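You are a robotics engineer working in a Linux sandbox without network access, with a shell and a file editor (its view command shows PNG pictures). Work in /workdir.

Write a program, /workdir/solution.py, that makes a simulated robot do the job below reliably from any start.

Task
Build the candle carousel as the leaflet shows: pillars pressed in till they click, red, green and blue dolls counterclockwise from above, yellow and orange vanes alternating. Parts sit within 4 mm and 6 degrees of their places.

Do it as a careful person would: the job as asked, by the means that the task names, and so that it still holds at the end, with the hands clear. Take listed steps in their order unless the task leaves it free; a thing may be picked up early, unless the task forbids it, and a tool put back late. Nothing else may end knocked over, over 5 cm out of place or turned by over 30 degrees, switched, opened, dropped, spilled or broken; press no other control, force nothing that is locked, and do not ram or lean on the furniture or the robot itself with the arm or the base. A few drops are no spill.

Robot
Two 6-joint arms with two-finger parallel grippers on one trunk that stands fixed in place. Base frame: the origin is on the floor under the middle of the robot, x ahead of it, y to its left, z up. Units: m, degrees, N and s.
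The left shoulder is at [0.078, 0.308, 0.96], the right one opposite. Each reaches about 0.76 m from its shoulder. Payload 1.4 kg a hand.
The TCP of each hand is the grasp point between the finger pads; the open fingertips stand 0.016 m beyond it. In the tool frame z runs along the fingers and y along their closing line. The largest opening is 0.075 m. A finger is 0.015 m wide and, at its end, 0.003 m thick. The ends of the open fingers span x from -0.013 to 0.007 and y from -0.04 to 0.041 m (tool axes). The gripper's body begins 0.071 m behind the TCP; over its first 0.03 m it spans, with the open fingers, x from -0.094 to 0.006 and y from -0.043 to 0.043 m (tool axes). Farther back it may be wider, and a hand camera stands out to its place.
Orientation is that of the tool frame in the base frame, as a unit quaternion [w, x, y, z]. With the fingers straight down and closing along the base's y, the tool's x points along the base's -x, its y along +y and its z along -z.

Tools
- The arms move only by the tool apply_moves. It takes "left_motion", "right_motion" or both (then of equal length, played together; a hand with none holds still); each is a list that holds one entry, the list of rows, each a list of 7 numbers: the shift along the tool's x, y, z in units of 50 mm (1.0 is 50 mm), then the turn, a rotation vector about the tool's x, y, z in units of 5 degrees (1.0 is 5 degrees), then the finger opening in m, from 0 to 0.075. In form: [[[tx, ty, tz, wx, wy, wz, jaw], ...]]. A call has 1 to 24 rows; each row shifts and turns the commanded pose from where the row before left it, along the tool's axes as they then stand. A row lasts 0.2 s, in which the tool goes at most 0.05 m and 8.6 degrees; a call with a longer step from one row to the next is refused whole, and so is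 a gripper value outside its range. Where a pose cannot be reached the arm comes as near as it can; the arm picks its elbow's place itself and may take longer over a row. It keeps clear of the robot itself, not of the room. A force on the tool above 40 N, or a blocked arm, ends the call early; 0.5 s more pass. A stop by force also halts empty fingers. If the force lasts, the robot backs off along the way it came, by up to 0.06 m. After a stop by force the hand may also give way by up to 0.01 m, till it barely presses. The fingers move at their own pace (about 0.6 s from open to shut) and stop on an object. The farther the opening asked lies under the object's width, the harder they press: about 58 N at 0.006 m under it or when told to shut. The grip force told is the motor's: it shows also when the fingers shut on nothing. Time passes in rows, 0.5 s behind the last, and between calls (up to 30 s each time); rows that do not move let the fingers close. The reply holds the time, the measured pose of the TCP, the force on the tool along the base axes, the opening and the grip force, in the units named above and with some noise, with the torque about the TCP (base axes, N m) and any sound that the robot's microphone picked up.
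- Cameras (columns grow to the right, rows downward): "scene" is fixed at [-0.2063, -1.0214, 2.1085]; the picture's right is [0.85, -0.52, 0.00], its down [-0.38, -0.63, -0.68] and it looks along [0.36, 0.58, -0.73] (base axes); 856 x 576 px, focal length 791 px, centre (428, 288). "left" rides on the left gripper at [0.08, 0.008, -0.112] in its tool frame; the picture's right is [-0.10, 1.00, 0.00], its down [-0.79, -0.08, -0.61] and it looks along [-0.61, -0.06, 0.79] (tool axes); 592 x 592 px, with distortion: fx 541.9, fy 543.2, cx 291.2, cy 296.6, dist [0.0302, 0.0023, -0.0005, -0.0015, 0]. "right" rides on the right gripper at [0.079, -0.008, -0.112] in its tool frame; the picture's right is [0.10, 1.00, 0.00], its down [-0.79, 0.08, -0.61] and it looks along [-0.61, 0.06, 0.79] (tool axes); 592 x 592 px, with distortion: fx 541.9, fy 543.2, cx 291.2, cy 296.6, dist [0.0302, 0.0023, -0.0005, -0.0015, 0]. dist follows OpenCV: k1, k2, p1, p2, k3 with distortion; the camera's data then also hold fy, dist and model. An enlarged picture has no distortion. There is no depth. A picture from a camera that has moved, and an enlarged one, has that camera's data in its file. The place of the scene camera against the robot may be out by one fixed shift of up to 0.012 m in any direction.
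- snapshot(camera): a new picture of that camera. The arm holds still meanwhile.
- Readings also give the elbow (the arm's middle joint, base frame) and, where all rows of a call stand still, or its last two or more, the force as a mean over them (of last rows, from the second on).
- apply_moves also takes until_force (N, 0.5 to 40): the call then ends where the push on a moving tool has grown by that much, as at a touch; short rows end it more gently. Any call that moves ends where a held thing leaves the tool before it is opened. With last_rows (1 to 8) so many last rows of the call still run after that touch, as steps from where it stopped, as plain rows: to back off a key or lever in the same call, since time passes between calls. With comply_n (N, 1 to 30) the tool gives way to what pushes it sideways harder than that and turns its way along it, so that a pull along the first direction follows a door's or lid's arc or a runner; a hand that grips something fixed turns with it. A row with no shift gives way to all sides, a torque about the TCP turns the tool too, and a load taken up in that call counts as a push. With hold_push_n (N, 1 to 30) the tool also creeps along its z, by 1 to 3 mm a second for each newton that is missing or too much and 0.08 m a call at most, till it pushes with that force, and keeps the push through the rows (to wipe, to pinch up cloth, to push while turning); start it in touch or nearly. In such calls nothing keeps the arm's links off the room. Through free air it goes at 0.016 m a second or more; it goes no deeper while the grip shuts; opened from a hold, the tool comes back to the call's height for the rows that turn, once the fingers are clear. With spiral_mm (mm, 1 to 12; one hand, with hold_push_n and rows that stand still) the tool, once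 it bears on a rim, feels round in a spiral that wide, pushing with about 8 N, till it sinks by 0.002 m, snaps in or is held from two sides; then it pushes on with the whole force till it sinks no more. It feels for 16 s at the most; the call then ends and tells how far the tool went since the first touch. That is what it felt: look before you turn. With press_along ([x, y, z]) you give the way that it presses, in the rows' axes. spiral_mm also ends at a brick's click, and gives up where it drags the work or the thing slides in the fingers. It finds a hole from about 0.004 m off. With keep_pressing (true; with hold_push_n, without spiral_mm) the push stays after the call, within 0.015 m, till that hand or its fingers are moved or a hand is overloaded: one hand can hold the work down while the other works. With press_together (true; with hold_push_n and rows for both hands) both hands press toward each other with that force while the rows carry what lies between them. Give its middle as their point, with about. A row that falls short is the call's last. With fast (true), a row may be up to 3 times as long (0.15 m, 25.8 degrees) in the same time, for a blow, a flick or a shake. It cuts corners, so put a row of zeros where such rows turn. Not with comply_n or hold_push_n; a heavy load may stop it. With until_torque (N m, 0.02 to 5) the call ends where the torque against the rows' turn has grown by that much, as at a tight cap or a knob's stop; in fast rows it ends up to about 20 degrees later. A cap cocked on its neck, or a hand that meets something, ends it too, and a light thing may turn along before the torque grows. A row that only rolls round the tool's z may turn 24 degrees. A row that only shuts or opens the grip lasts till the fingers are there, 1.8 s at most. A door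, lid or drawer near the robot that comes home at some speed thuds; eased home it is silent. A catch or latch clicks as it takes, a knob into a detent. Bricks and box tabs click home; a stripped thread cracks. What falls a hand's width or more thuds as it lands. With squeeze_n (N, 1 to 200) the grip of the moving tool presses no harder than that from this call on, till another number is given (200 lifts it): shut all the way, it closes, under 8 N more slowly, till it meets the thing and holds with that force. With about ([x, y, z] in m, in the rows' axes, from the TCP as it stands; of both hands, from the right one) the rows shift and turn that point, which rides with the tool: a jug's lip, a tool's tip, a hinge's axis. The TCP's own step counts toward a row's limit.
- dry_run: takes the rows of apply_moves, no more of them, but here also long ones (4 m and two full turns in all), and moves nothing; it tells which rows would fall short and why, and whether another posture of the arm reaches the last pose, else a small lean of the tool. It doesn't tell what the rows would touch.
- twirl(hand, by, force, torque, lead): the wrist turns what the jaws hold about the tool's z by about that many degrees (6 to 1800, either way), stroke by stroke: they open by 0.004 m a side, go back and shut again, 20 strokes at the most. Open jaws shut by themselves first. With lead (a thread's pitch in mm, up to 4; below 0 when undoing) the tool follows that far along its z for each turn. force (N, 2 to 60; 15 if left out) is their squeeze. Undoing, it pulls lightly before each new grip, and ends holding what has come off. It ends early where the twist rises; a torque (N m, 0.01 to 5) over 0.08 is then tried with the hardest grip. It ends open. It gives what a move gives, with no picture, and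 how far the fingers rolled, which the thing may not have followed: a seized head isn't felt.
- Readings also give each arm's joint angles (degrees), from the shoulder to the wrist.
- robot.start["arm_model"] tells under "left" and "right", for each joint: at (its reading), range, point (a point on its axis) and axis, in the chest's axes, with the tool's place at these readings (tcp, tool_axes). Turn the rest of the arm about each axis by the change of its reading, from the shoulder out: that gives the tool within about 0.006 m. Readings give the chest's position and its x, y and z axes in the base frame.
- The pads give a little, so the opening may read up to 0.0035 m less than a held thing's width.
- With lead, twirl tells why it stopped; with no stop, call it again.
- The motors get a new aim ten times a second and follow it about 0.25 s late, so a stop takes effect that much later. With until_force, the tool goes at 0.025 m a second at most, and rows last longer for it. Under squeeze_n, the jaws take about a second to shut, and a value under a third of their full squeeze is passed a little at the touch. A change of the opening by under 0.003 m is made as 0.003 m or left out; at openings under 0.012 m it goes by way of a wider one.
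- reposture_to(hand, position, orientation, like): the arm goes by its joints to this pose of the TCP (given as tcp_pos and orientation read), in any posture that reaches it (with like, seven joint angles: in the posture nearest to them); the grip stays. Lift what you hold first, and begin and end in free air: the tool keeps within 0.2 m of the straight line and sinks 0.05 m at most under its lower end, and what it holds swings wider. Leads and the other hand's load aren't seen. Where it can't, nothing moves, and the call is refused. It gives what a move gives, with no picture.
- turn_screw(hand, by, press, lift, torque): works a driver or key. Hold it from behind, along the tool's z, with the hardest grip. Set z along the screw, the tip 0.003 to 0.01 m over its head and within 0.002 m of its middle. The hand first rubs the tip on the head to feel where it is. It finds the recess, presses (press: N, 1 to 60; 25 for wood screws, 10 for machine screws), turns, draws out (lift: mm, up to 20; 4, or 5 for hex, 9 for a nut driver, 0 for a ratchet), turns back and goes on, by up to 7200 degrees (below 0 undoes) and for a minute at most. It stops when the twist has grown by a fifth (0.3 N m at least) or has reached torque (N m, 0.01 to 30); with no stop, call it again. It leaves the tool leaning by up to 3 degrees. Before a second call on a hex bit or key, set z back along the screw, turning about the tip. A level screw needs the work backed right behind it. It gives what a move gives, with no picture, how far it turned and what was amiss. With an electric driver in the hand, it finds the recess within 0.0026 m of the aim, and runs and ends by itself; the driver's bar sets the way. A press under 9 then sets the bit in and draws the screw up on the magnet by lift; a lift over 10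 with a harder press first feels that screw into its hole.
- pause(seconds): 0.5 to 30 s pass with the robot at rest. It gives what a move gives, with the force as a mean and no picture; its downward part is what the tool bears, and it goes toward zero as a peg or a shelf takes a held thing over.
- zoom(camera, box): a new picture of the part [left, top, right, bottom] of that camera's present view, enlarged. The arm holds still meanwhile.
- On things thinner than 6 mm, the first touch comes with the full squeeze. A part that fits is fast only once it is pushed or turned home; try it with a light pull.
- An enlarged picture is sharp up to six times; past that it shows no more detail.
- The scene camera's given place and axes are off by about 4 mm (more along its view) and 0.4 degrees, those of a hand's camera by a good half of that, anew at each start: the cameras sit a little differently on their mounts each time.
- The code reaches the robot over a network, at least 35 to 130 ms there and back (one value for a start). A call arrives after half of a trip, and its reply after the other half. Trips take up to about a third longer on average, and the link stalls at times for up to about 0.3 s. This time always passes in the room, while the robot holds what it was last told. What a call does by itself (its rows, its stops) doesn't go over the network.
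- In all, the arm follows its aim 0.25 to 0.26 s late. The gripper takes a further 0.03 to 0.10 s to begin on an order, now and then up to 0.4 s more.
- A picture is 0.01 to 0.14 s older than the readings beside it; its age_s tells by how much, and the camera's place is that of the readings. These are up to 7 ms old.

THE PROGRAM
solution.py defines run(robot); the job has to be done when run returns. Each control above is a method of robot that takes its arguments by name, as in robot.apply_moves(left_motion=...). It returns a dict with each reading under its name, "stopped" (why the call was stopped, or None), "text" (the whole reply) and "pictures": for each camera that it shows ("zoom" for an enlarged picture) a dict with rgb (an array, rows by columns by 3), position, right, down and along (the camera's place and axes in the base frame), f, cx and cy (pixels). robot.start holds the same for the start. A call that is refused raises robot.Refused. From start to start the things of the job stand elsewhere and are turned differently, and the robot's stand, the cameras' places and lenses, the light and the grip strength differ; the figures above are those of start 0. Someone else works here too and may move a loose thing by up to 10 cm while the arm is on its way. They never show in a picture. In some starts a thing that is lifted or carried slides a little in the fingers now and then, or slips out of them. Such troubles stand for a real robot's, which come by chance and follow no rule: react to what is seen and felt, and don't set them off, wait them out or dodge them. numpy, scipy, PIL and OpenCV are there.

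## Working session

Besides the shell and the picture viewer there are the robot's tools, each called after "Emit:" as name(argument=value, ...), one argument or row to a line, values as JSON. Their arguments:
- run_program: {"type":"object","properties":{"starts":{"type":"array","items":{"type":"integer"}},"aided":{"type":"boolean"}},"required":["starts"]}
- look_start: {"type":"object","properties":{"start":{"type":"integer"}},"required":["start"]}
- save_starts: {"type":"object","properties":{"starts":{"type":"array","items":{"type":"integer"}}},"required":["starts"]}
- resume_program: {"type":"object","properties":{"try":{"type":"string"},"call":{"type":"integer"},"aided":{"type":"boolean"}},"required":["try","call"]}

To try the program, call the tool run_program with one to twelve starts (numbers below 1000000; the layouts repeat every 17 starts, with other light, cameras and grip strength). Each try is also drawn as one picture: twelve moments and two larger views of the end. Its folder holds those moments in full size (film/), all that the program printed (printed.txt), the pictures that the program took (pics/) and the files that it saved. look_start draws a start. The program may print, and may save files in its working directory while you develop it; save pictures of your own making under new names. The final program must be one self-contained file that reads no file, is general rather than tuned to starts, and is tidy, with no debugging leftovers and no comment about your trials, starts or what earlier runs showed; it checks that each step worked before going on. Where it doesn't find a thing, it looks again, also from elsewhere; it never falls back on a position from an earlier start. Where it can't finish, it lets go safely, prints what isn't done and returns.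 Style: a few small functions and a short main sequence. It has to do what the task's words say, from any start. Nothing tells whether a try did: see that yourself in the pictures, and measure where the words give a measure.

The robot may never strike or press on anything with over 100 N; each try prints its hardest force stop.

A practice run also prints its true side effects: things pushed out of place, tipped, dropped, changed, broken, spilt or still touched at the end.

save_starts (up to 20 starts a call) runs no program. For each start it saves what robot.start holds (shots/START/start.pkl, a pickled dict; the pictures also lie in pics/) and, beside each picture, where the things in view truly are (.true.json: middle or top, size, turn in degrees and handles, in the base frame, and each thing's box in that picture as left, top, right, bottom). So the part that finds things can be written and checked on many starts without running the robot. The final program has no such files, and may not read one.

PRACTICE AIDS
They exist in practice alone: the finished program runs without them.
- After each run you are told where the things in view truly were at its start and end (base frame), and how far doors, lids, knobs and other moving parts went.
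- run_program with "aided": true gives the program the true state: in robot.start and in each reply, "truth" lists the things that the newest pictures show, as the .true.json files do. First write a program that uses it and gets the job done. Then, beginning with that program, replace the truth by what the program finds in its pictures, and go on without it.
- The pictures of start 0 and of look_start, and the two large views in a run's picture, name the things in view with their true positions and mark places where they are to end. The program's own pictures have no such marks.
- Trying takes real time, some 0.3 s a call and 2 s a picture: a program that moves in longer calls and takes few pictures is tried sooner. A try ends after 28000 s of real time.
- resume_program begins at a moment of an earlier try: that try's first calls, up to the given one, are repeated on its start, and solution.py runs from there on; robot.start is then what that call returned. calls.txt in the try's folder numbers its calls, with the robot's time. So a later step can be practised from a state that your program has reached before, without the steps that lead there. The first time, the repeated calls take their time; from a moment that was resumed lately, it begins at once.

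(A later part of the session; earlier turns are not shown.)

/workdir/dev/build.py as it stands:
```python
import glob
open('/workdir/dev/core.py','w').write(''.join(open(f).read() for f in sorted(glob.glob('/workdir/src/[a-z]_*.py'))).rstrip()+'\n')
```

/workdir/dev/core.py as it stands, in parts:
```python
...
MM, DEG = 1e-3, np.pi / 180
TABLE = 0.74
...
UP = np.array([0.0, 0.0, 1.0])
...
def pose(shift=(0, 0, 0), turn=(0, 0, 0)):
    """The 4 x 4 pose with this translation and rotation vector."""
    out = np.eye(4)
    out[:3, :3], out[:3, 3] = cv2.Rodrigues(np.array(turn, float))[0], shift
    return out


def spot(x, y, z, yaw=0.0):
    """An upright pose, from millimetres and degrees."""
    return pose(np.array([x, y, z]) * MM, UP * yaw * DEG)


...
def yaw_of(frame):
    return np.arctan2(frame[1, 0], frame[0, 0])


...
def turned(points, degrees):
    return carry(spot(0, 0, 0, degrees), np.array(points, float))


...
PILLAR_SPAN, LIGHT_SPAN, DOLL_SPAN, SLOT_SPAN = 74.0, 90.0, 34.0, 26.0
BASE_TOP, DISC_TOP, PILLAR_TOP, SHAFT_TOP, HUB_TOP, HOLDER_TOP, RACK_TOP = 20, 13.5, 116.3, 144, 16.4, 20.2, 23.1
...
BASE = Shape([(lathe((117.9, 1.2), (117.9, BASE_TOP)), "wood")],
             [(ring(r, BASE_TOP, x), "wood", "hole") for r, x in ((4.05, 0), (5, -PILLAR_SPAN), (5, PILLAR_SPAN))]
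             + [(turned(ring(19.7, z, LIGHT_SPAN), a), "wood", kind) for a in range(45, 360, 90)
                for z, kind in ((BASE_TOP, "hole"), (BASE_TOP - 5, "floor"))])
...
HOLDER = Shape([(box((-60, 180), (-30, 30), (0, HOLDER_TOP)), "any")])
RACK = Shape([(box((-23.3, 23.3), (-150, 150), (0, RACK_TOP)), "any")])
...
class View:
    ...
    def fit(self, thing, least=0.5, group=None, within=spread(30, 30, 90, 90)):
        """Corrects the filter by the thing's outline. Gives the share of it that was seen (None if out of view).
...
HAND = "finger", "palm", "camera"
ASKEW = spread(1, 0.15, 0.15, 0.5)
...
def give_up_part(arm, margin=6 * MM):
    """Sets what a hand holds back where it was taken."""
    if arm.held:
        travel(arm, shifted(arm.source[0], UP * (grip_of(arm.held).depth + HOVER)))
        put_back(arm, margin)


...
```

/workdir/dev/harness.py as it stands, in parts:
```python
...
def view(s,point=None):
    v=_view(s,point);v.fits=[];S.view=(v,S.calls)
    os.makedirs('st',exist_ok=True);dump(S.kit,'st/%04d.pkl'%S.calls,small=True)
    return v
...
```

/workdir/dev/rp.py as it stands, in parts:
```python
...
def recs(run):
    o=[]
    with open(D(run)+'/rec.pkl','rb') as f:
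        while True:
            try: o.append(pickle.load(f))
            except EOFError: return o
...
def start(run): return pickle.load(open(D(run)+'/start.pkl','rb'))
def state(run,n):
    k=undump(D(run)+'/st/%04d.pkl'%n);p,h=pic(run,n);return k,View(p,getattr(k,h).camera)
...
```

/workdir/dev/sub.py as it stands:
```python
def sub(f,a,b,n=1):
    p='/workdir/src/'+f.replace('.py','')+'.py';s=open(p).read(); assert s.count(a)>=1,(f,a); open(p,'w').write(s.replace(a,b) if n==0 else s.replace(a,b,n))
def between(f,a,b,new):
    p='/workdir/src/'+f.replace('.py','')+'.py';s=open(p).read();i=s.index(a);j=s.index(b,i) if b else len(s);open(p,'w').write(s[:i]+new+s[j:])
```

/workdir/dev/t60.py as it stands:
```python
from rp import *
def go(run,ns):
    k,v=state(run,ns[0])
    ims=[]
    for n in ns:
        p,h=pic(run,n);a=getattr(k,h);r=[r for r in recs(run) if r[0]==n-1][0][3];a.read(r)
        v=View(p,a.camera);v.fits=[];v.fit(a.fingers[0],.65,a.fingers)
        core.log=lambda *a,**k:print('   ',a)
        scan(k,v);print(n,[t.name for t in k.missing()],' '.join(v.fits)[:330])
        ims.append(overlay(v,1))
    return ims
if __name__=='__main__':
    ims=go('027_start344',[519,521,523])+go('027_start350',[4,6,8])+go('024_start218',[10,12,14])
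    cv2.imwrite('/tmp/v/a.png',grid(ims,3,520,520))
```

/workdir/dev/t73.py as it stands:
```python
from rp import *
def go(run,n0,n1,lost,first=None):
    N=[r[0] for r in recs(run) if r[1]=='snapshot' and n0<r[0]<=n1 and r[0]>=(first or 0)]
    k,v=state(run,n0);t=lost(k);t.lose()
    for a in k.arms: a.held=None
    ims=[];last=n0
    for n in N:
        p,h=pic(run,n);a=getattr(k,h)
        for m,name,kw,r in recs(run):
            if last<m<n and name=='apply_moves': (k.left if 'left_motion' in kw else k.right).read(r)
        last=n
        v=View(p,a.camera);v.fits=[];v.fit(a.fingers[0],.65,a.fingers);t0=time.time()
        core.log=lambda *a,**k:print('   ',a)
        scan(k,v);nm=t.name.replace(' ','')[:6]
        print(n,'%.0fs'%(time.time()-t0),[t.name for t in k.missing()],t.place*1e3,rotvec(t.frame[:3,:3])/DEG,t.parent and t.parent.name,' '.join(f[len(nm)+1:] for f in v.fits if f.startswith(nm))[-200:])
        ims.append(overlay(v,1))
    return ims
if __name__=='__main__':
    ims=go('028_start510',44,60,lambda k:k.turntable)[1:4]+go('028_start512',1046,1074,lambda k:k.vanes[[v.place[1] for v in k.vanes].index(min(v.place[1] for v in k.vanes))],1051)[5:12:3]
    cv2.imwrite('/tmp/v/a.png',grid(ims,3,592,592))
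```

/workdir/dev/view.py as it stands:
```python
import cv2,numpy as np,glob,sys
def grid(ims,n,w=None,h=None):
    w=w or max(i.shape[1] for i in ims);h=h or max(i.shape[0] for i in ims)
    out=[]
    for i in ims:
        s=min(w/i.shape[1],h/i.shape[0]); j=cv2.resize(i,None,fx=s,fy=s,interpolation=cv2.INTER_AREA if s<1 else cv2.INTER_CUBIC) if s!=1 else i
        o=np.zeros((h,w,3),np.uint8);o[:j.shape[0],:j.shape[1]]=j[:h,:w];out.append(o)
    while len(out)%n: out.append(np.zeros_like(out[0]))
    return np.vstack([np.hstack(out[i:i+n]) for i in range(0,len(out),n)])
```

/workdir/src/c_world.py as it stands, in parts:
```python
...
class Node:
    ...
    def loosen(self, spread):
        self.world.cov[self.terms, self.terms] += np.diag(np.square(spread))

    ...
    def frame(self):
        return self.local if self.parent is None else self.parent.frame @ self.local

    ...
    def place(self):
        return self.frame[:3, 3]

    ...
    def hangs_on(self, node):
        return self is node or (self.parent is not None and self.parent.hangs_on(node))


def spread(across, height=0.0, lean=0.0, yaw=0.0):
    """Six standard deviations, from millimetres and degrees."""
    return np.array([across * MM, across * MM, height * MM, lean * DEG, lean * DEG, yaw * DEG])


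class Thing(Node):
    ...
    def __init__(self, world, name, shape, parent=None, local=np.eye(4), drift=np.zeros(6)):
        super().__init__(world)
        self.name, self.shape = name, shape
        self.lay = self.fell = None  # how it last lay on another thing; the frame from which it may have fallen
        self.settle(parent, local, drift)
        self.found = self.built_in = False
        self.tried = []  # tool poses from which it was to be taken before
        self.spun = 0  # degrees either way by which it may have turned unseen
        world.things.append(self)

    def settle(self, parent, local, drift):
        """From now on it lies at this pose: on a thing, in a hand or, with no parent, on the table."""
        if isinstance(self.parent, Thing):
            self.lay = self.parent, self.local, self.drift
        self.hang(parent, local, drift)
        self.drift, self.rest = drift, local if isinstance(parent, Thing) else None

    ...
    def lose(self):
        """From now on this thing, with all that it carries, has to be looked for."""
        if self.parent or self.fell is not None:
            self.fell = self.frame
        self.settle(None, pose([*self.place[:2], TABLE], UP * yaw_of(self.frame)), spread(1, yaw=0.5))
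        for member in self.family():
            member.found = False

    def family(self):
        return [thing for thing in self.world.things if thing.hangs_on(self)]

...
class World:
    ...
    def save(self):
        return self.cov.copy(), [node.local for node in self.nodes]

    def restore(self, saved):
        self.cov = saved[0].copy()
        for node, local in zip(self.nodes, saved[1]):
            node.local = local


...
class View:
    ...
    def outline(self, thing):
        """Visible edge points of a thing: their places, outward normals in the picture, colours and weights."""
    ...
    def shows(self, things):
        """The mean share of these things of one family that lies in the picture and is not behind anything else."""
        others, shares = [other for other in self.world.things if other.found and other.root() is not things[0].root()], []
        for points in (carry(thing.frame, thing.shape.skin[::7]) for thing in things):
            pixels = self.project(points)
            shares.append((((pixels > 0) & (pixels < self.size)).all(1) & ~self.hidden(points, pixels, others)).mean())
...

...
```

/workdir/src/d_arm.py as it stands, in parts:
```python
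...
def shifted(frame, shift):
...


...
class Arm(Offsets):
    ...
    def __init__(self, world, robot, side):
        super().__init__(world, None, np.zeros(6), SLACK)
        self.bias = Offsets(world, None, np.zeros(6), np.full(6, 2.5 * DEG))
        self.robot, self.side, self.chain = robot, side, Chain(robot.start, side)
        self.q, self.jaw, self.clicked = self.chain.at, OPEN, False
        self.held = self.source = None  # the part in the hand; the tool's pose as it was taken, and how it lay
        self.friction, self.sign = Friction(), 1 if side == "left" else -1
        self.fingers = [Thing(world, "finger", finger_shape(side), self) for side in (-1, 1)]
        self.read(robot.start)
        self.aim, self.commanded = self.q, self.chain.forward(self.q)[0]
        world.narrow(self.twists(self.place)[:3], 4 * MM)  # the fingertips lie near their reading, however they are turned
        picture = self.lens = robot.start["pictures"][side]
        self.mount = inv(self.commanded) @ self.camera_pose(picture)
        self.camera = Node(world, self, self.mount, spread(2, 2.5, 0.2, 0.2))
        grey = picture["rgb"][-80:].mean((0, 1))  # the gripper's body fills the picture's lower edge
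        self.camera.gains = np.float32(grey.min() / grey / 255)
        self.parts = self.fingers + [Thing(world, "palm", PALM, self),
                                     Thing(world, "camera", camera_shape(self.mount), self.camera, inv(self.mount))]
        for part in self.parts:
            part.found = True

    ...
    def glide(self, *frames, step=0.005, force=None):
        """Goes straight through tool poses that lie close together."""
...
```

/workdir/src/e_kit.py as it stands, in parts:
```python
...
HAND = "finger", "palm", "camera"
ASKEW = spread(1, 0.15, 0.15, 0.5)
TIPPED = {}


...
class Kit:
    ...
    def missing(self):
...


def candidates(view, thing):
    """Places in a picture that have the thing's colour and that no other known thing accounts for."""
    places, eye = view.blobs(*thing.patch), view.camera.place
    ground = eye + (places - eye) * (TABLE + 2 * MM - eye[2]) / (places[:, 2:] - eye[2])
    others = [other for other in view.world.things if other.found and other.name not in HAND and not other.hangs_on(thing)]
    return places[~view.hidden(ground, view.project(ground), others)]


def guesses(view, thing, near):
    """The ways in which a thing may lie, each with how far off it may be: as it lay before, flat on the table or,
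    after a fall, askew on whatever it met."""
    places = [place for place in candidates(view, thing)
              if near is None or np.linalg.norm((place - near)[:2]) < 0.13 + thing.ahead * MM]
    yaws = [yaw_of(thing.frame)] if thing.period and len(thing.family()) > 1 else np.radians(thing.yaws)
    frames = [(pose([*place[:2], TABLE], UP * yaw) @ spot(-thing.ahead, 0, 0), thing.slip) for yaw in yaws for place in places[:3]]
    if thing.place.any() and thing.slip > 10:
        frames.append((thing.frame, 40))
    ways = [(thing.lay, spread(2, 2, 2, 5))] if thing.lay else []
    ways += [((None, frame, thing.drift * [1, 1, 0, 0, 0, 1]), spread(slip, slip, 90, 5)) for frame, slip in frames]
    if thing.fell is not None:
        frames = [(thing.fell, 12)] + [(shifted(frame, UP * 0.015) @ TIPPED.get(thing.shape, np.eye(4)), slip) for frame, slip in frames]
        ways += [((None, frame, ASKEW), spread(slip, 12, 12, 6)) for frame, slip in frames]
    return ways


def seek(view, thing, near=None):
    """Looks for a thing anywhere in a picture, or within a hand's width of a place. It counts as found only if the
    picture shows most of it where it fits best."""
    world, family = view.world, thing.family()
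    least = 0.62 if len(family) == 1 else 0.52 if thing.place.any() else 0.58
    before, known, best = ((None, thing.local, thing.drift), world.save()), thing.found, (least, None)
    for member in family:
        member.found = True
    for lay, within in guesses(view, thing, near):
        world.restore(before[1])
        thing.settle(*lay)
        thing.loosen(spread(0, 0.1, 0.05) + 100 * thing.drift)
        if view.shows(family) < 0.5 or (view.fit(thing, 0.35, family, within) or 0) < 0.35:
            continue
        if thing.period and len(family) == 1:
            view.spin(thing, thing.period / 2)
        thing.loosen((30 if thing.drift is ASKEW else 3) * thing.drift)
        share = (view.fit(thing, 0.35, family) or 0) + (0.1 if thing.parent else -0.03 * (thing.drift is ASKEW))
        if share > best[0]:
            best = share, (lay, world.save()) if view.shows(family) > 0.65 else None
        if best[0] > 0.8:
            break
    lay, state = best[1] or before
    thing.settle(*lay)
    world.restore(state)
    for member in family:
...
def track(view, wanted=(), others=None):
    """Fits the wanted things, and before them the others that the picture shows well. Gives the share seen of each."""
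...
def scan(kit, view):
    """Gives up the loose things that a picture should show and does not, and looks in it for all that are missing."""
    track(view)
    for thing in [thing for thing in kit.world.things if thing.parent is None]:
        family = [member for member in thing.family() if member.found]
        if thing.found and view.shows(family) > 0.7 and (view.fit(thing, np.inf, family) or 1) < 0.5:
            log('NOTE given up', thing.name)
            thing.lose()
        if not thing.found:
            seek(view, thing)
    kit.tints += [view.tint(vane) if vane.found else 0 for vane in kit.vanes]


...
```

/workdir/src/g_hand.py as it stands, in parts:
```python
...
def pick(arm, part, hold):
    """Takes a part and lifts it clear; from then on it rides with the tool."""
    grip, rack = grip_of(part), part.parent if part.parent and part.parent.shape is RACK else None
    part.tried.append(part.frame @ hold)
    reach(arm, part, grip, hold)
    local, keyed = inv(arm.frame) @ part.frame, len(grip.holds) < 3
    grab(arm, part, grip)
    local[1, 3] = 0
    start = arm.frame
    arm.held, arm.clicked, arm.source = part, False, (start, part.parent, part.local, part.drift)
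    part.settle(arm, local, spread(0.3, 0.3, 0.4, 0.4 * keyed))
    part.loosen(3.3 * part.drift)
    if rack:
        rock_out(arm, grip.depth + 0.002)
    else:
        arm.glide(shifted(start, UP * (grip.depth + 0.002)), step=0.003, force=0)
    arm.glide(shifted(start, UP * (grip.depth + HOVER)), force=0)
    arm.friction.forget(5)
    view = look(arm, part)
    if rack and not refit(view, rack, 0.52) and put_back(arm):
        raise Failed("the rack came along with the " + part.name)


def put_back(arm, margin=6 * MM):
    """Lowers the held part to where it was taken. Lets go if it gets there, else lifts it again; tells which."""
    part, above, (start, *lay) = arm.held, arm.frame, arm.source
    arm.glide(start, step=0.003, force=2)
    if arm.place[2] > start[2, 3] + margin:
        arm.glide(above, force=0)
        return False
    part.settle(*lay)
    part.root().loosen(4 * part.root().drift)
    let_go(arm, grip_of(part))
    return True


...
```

View /tmp/v/a.png

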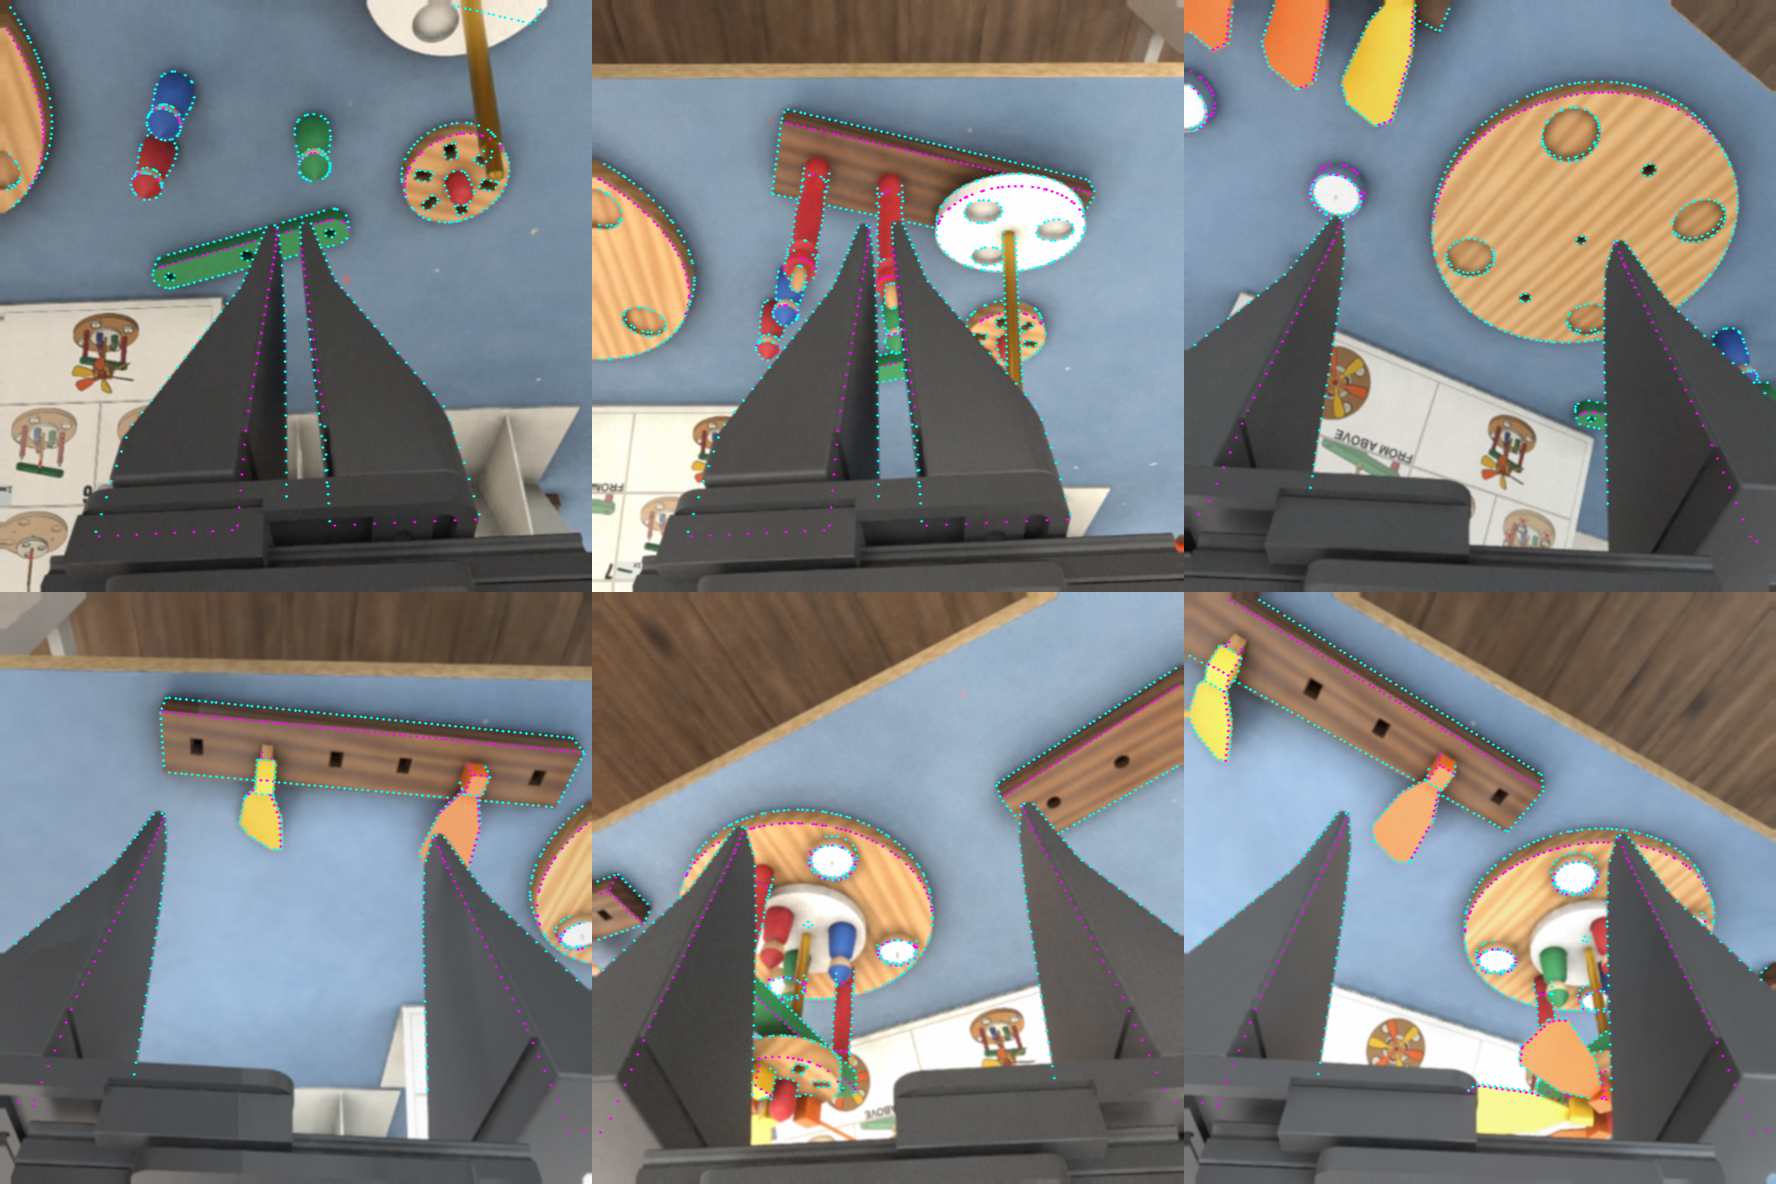

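```bash
cd /workdir/dev; cat > ed6.py <<'E'
from sub import *
between('e_kit','def guesses(view, thing, near):','def seek(','''def guesses(view, thing, near):
    """The ways in which a thing may lie, each with how far off it may be: as it lay before, flat on the table or,
    close to where it fell, askew on whatever it met."""
    def frames(about):
        found = [place for place in places if about is None or np.linalg.norm((place - about)[:2]) < 0.13 + thing.ahead * MM]
        return [pose([*place[:2], TABLE], UP * yaw) @ spot(-thing.ahead, 0, 0) for yaw in yaws for place in found[:3]]

    places, ways = candidates(view, thing), [(thing.lay, spread(2, 2, 2, 5))] if thing.lay else []
    yaws = [yaw_of(thing.frame)] if thing.period and len(thing.family()) > 1 else np.radians(thing.yaws)
    if thing.shape.points[:, 2].min() > -MM:
        flat = [(frame, thing.slip) for frame in frames(near)] + [(thing.frame, 40)] * int(thing.place.any() and thing.slip > 10)
        ways += [((None, frame, thing.drift * [1, 1, 0, 0, 0, 1]), spread(slip, slip, 90, 5)) for frame, slip in flat]
    if thing.fell is not None:
        fallen = [thing.fell] + [shifted(frame, UP * 0.015) for frame in frames(thing.fell[:3, 3])]
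        ways += [((None, frame, ASKEW), spread(max(thing.slip, 12), 12, 12, 6)) for frame in fallen]
    return ways


''')
sub('e_kit','TIPPED = {}\n','')
sub('e_kit','''        share = (view.fit(thing, 0.35, family) or 0) + (0.1 if thing.parent else -0.03 * (thing.drift is ASKEW))''','''        share = (view.fit(thing, 0.35, family) or 0) + 0.1 * (thing.parent is not None) - 0.08 * (thing.drift is ASKEW)''')
E
PYTHONPATH=.:$PYTHONPATH python3 ed6.py && python3 build.py; cat > t74.py <<'E'
from t73 import *
pk=lambda k:[l for l in k.lights if l.parent is k.base][0]
ims=go('028_start518',375,392,pk)[:3]+go('028_start522',343,360,pk)[:3]
cv2.imwrite('/tmp/v/a.png',grid(ims,3,592,592))
go('028_start510',44,54,lambda k:k.turntable);go('028_start512',1046,1064,lambda k:k.vanes[[v.place[1] for v in k.vanes].index(min(v.place[1] for v in k.vanes))],1051)
E
python3 t74.py | cut -c1-260; python3 t60.py | cut -c1-420
```

```text
379 1s [] [423.6  87.3 750.8] [  3.7   0.2 108.7] base 0.60 0.55 0.61 0.53 0.54 0.14 0.11 0.20 0.10 0.08 0.07 0.55
381 0s [] [423.6  87.3 750.8] [  3.7   0.2 108.7] base 
383 0s [] [423.6  87.4 750.8] [  3.7   0.3 108.7] base 
385 1s [] [421.5  88.6 755.6] [  4.6   0.2 108.2] base 0.77 0.78 0.78 0.78 0.79
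387 0s [] [421.5  88.5 755.6] [  4.6   0.2 108.2] base 0.78 0.78 0.77 0.78 0.78 0.77
389 0s [] [421.6  88.5 755.6] [  4.6   0.2 108.2] base 0.83 0.63 0.82 0.66
391 0s [] [421.5  88.5 755.6] [  4.6   0.2 108.3] base 0.50
    ('NOTE given up', 'tea light')
347 1s ['tea light', 'tea light'] [419.8  89.7 740. ] [  0.    0.  -36.5] None 0.53 0.56 0.49 0.49 0.16 0.24 0.20 0.49 0.51 0.52 0.16 0.24
349 0s ['tea light', 'tea light'] [419.8  89.7 740. ] [  0.    0.  -36.5] None 0.06 0.11 0.24 0.08 0.08 0.08 0.06 0.11 0.24
351 0s ['tea light', 'tea light'] [419.8  89.7 740. ] [  0.    0.  -36.5] None 0.06 0.30 0.13 0.18 0.16 0.11 0.06 0.30 0.13
353 1s ['tea light', 'tea light'] [419.8  89.7 740. ] [  0.    0.  -36.5] None 0.66 0.71 0.65 0.28 0.29 0.71 0.65 0.28 0.29
355 0s ['tea light'] [ 630.9 -142.7  740. ] [ 0.  -0.   2.9] None 0.80 0.79 0.79 0.80 0.81 0.14 0.03 0.20 0.80
357 0s ['tea light'] [ 631.  -142.8  740. ] [ 0.  -0.   2.9] None 0.77 0.74 0.74 0.17 0.28 0.14 0.77
    ('NOTE given up', 'tea light')
359 1s ['tea light', 'tea light'] [ 631.  -142.9  740. ] [0.  0.  2.9] None 0.46 0.46 0.54 0.53 0.05 0.22 0.50 0.46 0.54 0.54 0.54 0.53 0.05 0.22
49 0s ['turntable'] [408.5 414.4 740. ] [  -0.    -0.  -104.2] None 
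51 0s ['turntable'] [408.5 414.4 740. ] [  -0.    -0.  -104.2] None 0.76 0.75
53 0s ['turntable'] [408.5 414.4 740. ] [  -0.    -0.  -104.2] None 0.32
1052 0s ['yellow vane'] [ 353.6 -339.6  740. ] [ 0.   0.  -5.9] None 0.87 0.79
1054 0s ['yellow vane'] [ 353.6 -339.6  740. ] [ 0.   0.  -5.9] None 
1056 0s ['yellow vane'] [ 353.6 -339.6  740. ] [ 0.   0.  -5.9] None 
1058 0s ['yellow vane'] [ 353.6 -339.6  740. ] [ 0.   0.  -5.9] None 0.90
1060 1s ['yellow vane'] [ 353.6 -339.6  740. ] [ 0.   0.  -5.9] None 0.43 0.30 0.18 0.09 0.08 0.10 0.18 0.29 0.19 0.13 0.30
1062 2s [] [ 368.  -339.   763.7] [ 1.3 22.5 -5.4] None  0.09 0.09 0.13 0.16 0.09 0.12 0.25 0.39 0.39 0.28 0.14 0.12 0.23 0.08 0.10 0.23 0.11 0.14 0.28 0.07 0.14 0.34 0.13 0.12 0.13 0.16 0.15 0.18 0.16 0.23 0.23 0.18 0.15 0.15 0.18 0.10 0.51 0.85 0.15 0.13
1064 0s [] [ 368.  -338.7  763.7] [ 1.4 22.6 -5.4] None 
519 ['bridge'] finger:0.78 base:0.80 turnta:0.86 pillar:0.72 pillar:0.83 tealig:0.66 yellow:0.82 tealig:0.72 greend:0.70 bluedo:0.66 tealig:0.71 reddol:0.79 tealig:0.75 base:0.74 bridge:0.22 bridge:0.22 bridge:0.94 bridge:0.94
521 [] finger:0.78 hub:0.94 holder:0.94 bridge:0.11 bridge:0.14 bridge:0.14 bridge:0.15 bridge:0.94 bridge:0.94 hub:0.94
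523 [] finger:0.77 holder:0.92 hub:0.91 bridge:0.95 tealig:0.80 holder:0.92 hub:0.91
4 ['holder', 'rack', 'bridge', 'hub', 'green doll', 'blue doll', 'tea light', 'tea light', 'tea light'] finger:0.74 base:0.80 base:0.81 holder:0.18 holder:0.07 holder:0.15 holder:0.14 holder:0.07 holder:0.12 holder:0.17 holder:0.09 holder:0.11 holder:0.09 holder:0.11 holder:0.11 bridge:0.28 bridge:0.16 bridge:0.28 bridge:0.13 bridge:0.31 bridge:0.21 hub:0.25 hub:0.31 hub:0.10 reddol:0.80 reddol:0.80 greend:0.25 blued
6 ['holder', 'rack', 'hub', 'tea light', 'tea light', 'tea light'] finger:0.75 base:0.82 reddol:0.80 holder:0.46 holder:0.77 holder:0.27 holder:0.27 holder:0.10 holder:0.28 holder:0.18 holder:0.35 bridge:0.93 bridge:0.93 hub:0.19 hub:0.12 reddol:0.80 greend:0.75 greend:0.74 bluedo:0.70 bluedo:0.71 tealig:0.28 tealig:0.22 tealig:0.08 tealig:0.28 tealig:0.22 tealig:0.08 tealig:0.28 tealig:0.22 te
8 ['rack', 'tea light', 'tea light', 'tea light'] finger:0.77 bridge:0.84 base:0.80 greend:0.71 bluedo:0.80 holder:0.75 holder:0.75 holder:0.74 holder:0.75 holder:0.41 holder:0.42 holder:0.40 holder:0.41 holder:0.38 holder:0.38 holder:0.33 holder:0.39 holder:0.39 holder:0.07 holder:0.36 holder:0.36 holder:0.50 holder:0.50 holder:0.11 rack:0.27 rack:0.14 rack:0.12 rack:0.12 rack
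    ('NOTE given up', 'base')
10 ['base', 'rack', 'tea light', 'tea light'] finger:0.78 base:0.58 tealig:0.55 tealig:- base:0.27 base:0.54 base:0.58 base:0.16 base:0.58 base:0.59 rack:0.16 rack:0.29 rack:0.11 rack:0.15 rack:0.18 tealig:0.23 tealig:0.23 tealig:0.50 tealig:0.55 tealig:0.23 tealig:0.23 tealig:0.50 tealig:0.55
12 ['base', 'rack'] finger:0.77 tealig:0.77 tealig:0.77 tealig:0.77 tealig:0.77 tealig:0.76 tealig:0.74 tealig:0.29 tealig:0.77 tealig:0.76 tealig:0.27 tealig:0.03
14 ['base'] finger:0.79 tealig:0.76 tealig:0.80 tealig:0.76 base:0.13 rack:0.63 rack:0.64 rack:0.61 rack:0.65 rack:0.21 rack:0.13 rack:0.13 tealig:0.80 tealig:0.77
```

```bash
cd /workdir/dev; cat > ed7.py <<'E'
from sub import *
sub('e_kit','''    others = [other for other in view.world.things if other.found and other.name not in HAND and not other.hangs_on(thing)]
''','''    others = [other for other in view.world.things if other.found and other.name not in HAND and not other.hangs_on(thing)
              and (thing.fell is None or other.shape not in (BASE, HOLDER, RACK))]
''')
sub('e_kit','(view.fit(thing, np.inf, family) or 1) < 0.5:','(view.fit(thing, np.inf, family) or 1) < 0.4 + 0.1 * (len(family) > 1):')
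E
PYTHONPATH=.:$PYTHONPATH python3 ed7.py && python3 build.py; sed -i 's/^ims=.*/ims=go("028_start518",375,392,pk)[:1]+go("028_start522",343,370,pk)/' t74.py; sed -i 's/grid(ims,3,592,592)/grid(ims[:12],4,480,480)/' t74.py;  python3 t74.py | cut -c1-260
```

```text
379 1s [] [423.6  87.3 750.8] [  3.7   0.2 108.7] base 0.60 0.55 0.61 0.53 0.54 0.14 0.11 0.10 0.08 0.55
381 0s [] [423.6  87.3 750.8] [  3.7   0.2 108.7] base 
383 0s [] [423.6  87.4 750.8] [  3.7   0.3 108.7] base 
385 0s [] [421.5  88.6 755.6] [  4.6   0.2 108.2] base 0.77 0.78 0.78 0.78 0.79
387 0s [] [421.5  88.5 755.6] [  4.6   0.2 108.2] base 0.78 0.78 0.77 0.78 0.78 0.77
389 0s [] [421.6  88.5 755.6] [  4.6   0.2 108.2] base 0.83 0.63 0.82 0.66
391 0s [] [421.5  88.5 755.6] [  4.6   0.2 108.3] base 0.50
347 1s ['tea light'] [419.8  89.7 740. ] [  0.    0.  -36.5] None 0.53 0.56 0.49 0.49 0.16 0.24 0.49
349 0s ['tea light'] [419.8  89.7 740. ] [  0.    0.  -36.5] None 0.06 0.11 0.24 0.08 0.08 0.08
351 0s ['tea light'] [419.8  89.7 740. ] [  0.    0.  -36.5] None 0.06 0.30 0.13 0.18 0.16
353 0s ['tea light'] [419.8  89.7 740. ] [  0.    0.  -36.5] None 0.62 0.63 0.29 0.24
355 0s ['tea light'] [419.8  89.7 740. ] [  0.    0.  -36.5] None 0.80 0.79 0.79 0.78 0.15 0.03 0.23 0.79 0.80
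357 0s ['tea light'] [419.8  89.7 740. ] [  0.    0.  -36.5] None 0.76 0.73 0.75 0.12 0.28 0.16 0.77
359 0s ['tea light'] [419.8  89.7 740. ] [  0.    0.  -36.5] None 0.46 0.05 0.22 0.46
361 0s ['tea light'] [419.8  89.7 740. ] [  0.    0.  -36.5] None 0.10 0.08 0.05
363 0s ['tea light'] [419.8  89.7 740. ] [  0.    0.  -36.5] None 0.17 0.12 0.13 0.11
365 0s ['tea light'] [419.8  89.7 740. ] [  0.    0.  -36.5] None 0.69 0.68 0.72 0.67 0.10 0.16 0.17 0.67 0.73
367 0s ['tea light'] [419.8  89.7 740. ] [  0.    0.  -36.5] None 0.78 0.78
369 0s ['tea light'] [419.8  89.7 740. ] [  0.    0.  -36.5] None 0.57 0.36 0.35 0.57
49 0s ['turntable'] [408.5 414.4 740. ] [  -0.    -0.  -104.2] None 
51 0s ['turntable'] [408.5 414.4 740. ] [  -0.    -0.  -104.2] None 0.76 0.75
53 1s ['turntable'] [408.5 414.4 740. ] [  -0.    -0.  -104.2] None 0.32 0.68 0.68
1052 0s ['yellow vane'] [ 353.6 -339.6  740. ] [ 0.   0.  -5.9] None 0.87 0.79
1054 0s ['yellow vane'] [ 353.6 -339.6  740. ] [ 0.   0.  -5.9] None 
1056 0s ['yellow vane'] [ 353.6 -339.6  740. ] [ 0.   0.  -5.9] None 
1058 0s ['yellow vane'] [ 353.6 -339.6  740. ] [ 0.   0.  -5.9] None 0.90
1060 1s ['yellow vane'] [ 353.6 -339.6  740. ] [ 0.   0.  -5.9] None 0.43 0.30 0.18 0.09 0.08 0.10 0.18 0.29 0.19 0.13 0.30
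1062 2s [] [ 368.  -339.   763.7] [ 1.3 22.5 -5.4] None  0.09 0.09 0.13 0.16 0.09 0.12 0.25 0.39 0.39 0.28 0.14 0.12 0.23 0.08 0.10 0.23 0.11 0.14 0.28 0.07 0.14 0.34 0.13 0.12 0.13 0.16 0.15 0.18 0.16 0.23 0.23 0.18 0.15 0.15 0.18 0.10 0.51 0.85 0.15 0.13
1064 0s [] [ 368.  -338.7  763.7] [ 1.4 22.6 -5.4] None 
```

View /tmp/v/a.png

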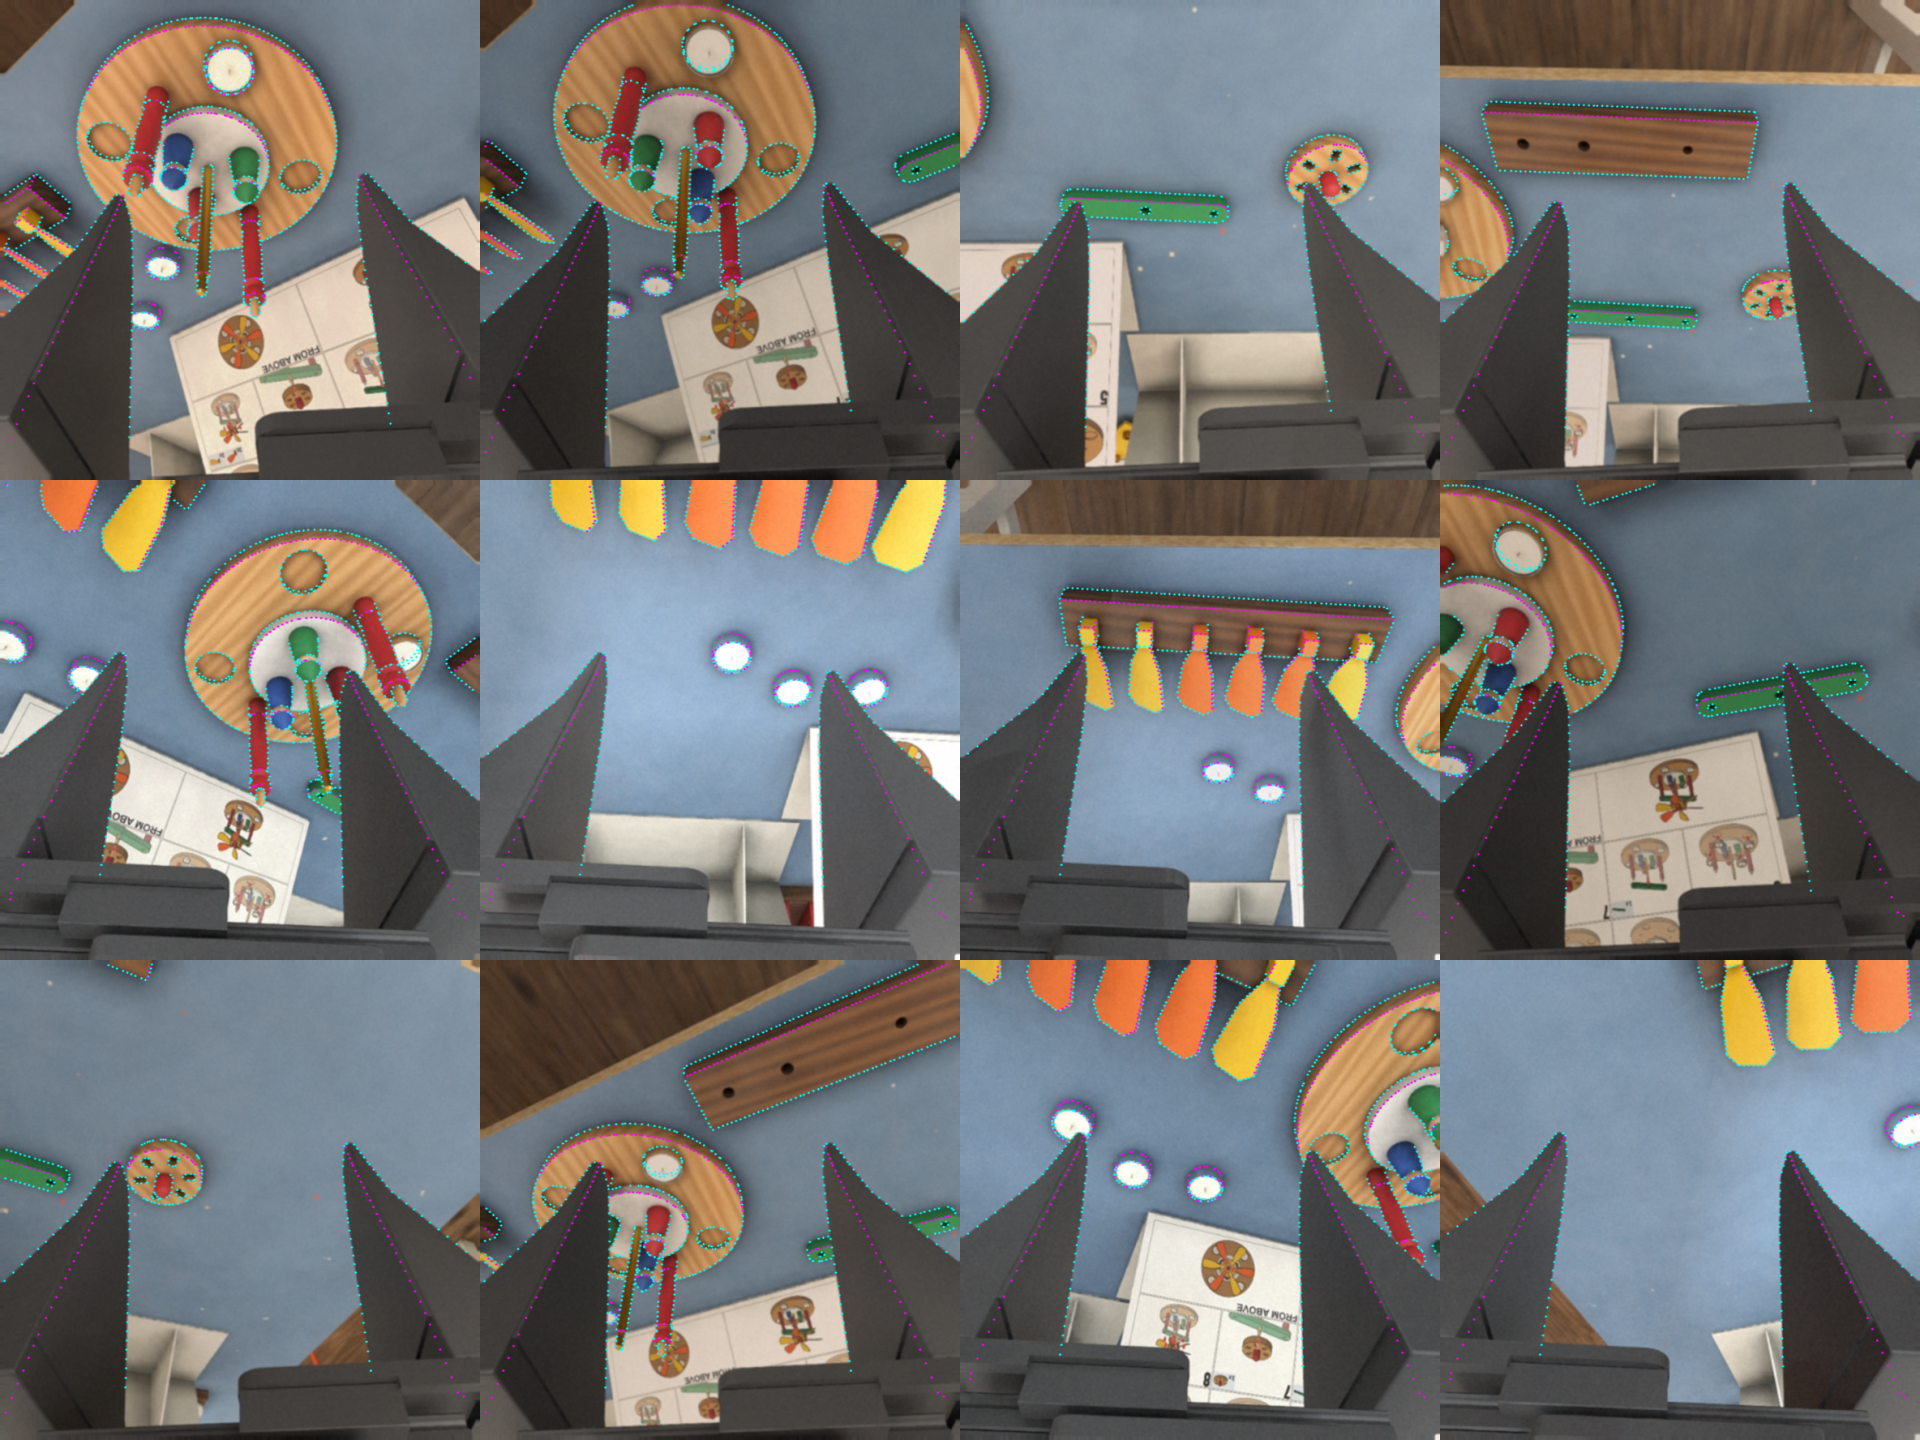

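```bash
cd /workdir/dev; cat > ed8.py <<'E'
from sub import *
sub('c_world','''        if isinstance(self.parent, Thing):
            self.lay = self.parent, self.local, self.drift
''','')
sub('c_world','''has to be looked for."""
''','''has to be looked for."""
        if isinstance(self.parent, Thing):
            self.lay = self.parent, self.local, self.drift
''')
sub('c_world','# how it last lay on another thing; the frame','# how it lay before it was taken or missed; the frame')
sub('g_hand','''    start = arm.frame
    arm.held, arm.clicked, arm.source = part, False, (start, part.parent, part.local, part.drift)
''','''    start = arm.source = arm.frame
    arm.held, arm.clicked, part.lay = part, False, (part.parent, part.local, part.drift)
''')
sub('g_hand','''    part, above, (start, *lay) = arm.held, arm.frame, arm.source
    arm.glide(start, step=0.003, force=2)
    if arm.place[2] > start[2, 3] + margin:''','''    part, above = arm.held, arm.frame
    arm.glide(arm.source, step=0.003, force=2)
    if arm.place[2] > arm.source[2, 3] + margin:''')
sub('g_hand','part.settle(*lay)','part.settle(*part.lay)')
sub('h_main','arm.source[0]','arm.source')
sub('d_arm',"the tool's pose as it was taken, and how it lay","the tool's pose as it was taken")
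sub('e_kit','0.1 * (thing.parent is not None)','0.15 * (thing.parent is not None)')
E
PYTHONPATH=.:$PYTHONPATH python3 ed8.py && python3 build.py; cat > t75.py <<'E'
from rp import *
E,F=[],[]
for run in ('028_start518','028_start522','028_start512','028_start513','028_start526'):
    R=recs(run);N=[r[0] for r in R if r[1]=='snapshot']
    for n in N[60::3]:
        k,v=state(run,n)
        if v.camera.place[2]<1.0 or k.missing() and k.missing()[0].name!='tea light' or not v.shows([k.base])>.5: continue
        track(v)
        for a in range(45,360,90):
            loc=spot(0,0,0,a)@spot(LIGHT_SPAN,0,BASE_TOP-5)
            full=[l for l in k.lights if np.linalg.norm((l.place-(k.base.frame@loc)[:3,3])[:2])<.01]
            l=full[0] if full else k.lights[0]
            st=(l.parent,l.local,l.drift,l.found),k.world.save()
            l.settle(k.base,loc,spread(.5,.3,.5,.3));l.found=True;l.loosen(100*l.drift)
            if v.shows([l])>.65 and v.outline(l)[3].sum()>14:
                v.fit(l,.35,[l],spread(2,2,2,5));l.loosen(3*l.drift);(F if full else E).append(v.fit(l,9) or 0)
            l.settle(*st[0][:3]);l.found=st[0][3];k.world.restore(st[1])
print(len(E),len(F));print(np.percentile(E,[50,75,90,95,99,100])*100,np.percentile(F,[0,5,10,25,50,75])*100)
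E
python3 t75.py;  python3 t74.py | cut -c1-160 | sed -n '1p;8,11p;17,22p'
```

```text
37 23
[12.3 21.1 56.7 61.4 62.8 63.5] [ 0.   0.   0.   0.  50.3 85.5]
379 1s [] [423.6  87.3 750.8] [  3.7   0.2 108.7] base 0.60 0.55 0.61 0.53 0.54 0.14 0.11 0.10 0.08 0.55
347 1s [] [418.2  92.2 755.6] [  1.4   4.1 -37.6] base 0.53 0.56 0.49 0.49 0.16 0.24 0.49
349 0s [] [418.3  92.1 755.6] [  1.3   4.1 -37.6] base 
351 0s [] [418.3  92.2 755.5] [  1.3   4.1 -37.6] base 
353 0s [] [418.1  91.9 755.6] [  1.5   4.  -37.9] base 0.62 0.78 0.68
365 0s [] [417.7  91.4 755.6] [  1.5   4.  -37.9] base 0.69 0.68 0.73 0.66 0.68 0.73
367 0s [] [417.7  91.3 755.6] [  1.5   4.  -37.9] base 0.78 0.78
369 0s [] [417.7  91.2 755.4] [  1.3   3.8 -38.6] base 0.57 0.83 0.57
49 0s ['turntable'] [408.5 414.4 740. ] [  -0.    -0.  -104.2] None 
51 0s ['turntable'] [408.5 414.4 740. ] [  -0.    -0.  -104.2] None 0.76 0.75
53 0s ['turntable'] [408.5 414.4 740. ] [  -0.    -0.  -104.2] None 0.32 0.68 0.68
```

```bash
cd /workdir/dev; cat > ed9.py <<'E'
from sub import *
sub('e_kit','''        fallen = [thing.fell] + [shifted(frame, UP * 0.015) for frame in frames(thing.fell[:3, 3])]
        ways += [((None, frame, ASKEW), spread(max(thing.slip, 12), 12, 12, 6)) for frame in fallen]
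''','''        fallen = [shifted(frame, UP * 0.015) @ lean for frame in [thing.frame] + frames(thing.place) for lean in LEANS]
        ways += [((None, frame, ASKEW), spread(max(thing.slip, 12), 12, 7, 6)) for frame in [thing.fell] + fallen]
''')
sub('e_kit','''ASKEW = spread(1, 0.15, 0.15, 0.5)
''','''ASKEW = spread(1, 0.15, 0.15, 0.5)  # the drift of a thing that has fallen
LEANS = [np.eye(4)] + [pose(turn=turned([20 * DEG, 0, 0], way)) for way in range(0, 360, 60)]
''')
E
PYTHONPATH=.:$PYTHONPATH python3 ed9.py && python3 build.py; python3 t74.py | cut -c1-200 | sed -n '20,40p'
```

```text
49 0s ['turntable'] [408.5 414.4 740. ] [  -0.    -0.  -104.2] None 
51 1s ['turntable'] [408.5 414.4 740. ] [  -0.    -0.  -104.2] None 0.35 0.81 0.74 0.78 0.76 0.75 0.76 0.84 0.10 0.43 0.51
53 2s [] [413.7 415.7 769.6] [  1.8  18.7 -17.2] None 0.33 0.47 0.70 0.24 0.47 0.84 0.68 0.68 0.68 0.68 0.66 0.85 0.29 0.84 0.85 0.67 0.85 0.68 0.68 0.82 0.86 0.58 0.60 0.36 0.51 0.36 0.42
1052 0s ['yellow vane'] [ 353.6 -339.6  740. ] [ 0.   0.  -5.9] None 0.87 0.79
1054 0s ['yellow vane'] [ 353.6 -339.6  740. ] [ 0.   0.  -5.9] None 
1056 0s ['yellow vane'] [ 353.6 -339.6  740. ] [ 0.   0.  -5.9] None 
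1058 0s ['yellow vane'] [ 353.6 -339.6  740. ] [ 0.   0.  -5.9] None 0.90
1060 3s ['yellow vane'] [ 353.6 -339.6  740. ] [ 0.   0.  -5.9] None  0.21 0.22 0.25 0.41 0.42 0.37 0.45 0.25 0.18 0.18 0.25 0.27 0.41 0.41 0.24 0.20 0.17 0.25 0.29 0.19 0.18 0.18 0.15 0.13 0.09 0.10 
1062 15s [] [ 365.6 -338.5  768.2] [ 1.4 23.3 -5.7] None  0.12 0.19 0.17 0.19 0.12 0.10 0.11 0.13 0.17 0.08 0.11 0.13 0.40 0.82 0.51 0.82 0.53 0.82 0.84 0.85 0.63 0.83 0.46 0.62 0.44 0.48 0.15 0.13 0.
1064 0s [] [ 365.5 -338.1  768.1] [ 1.4 23.3 -5.7] None 
```

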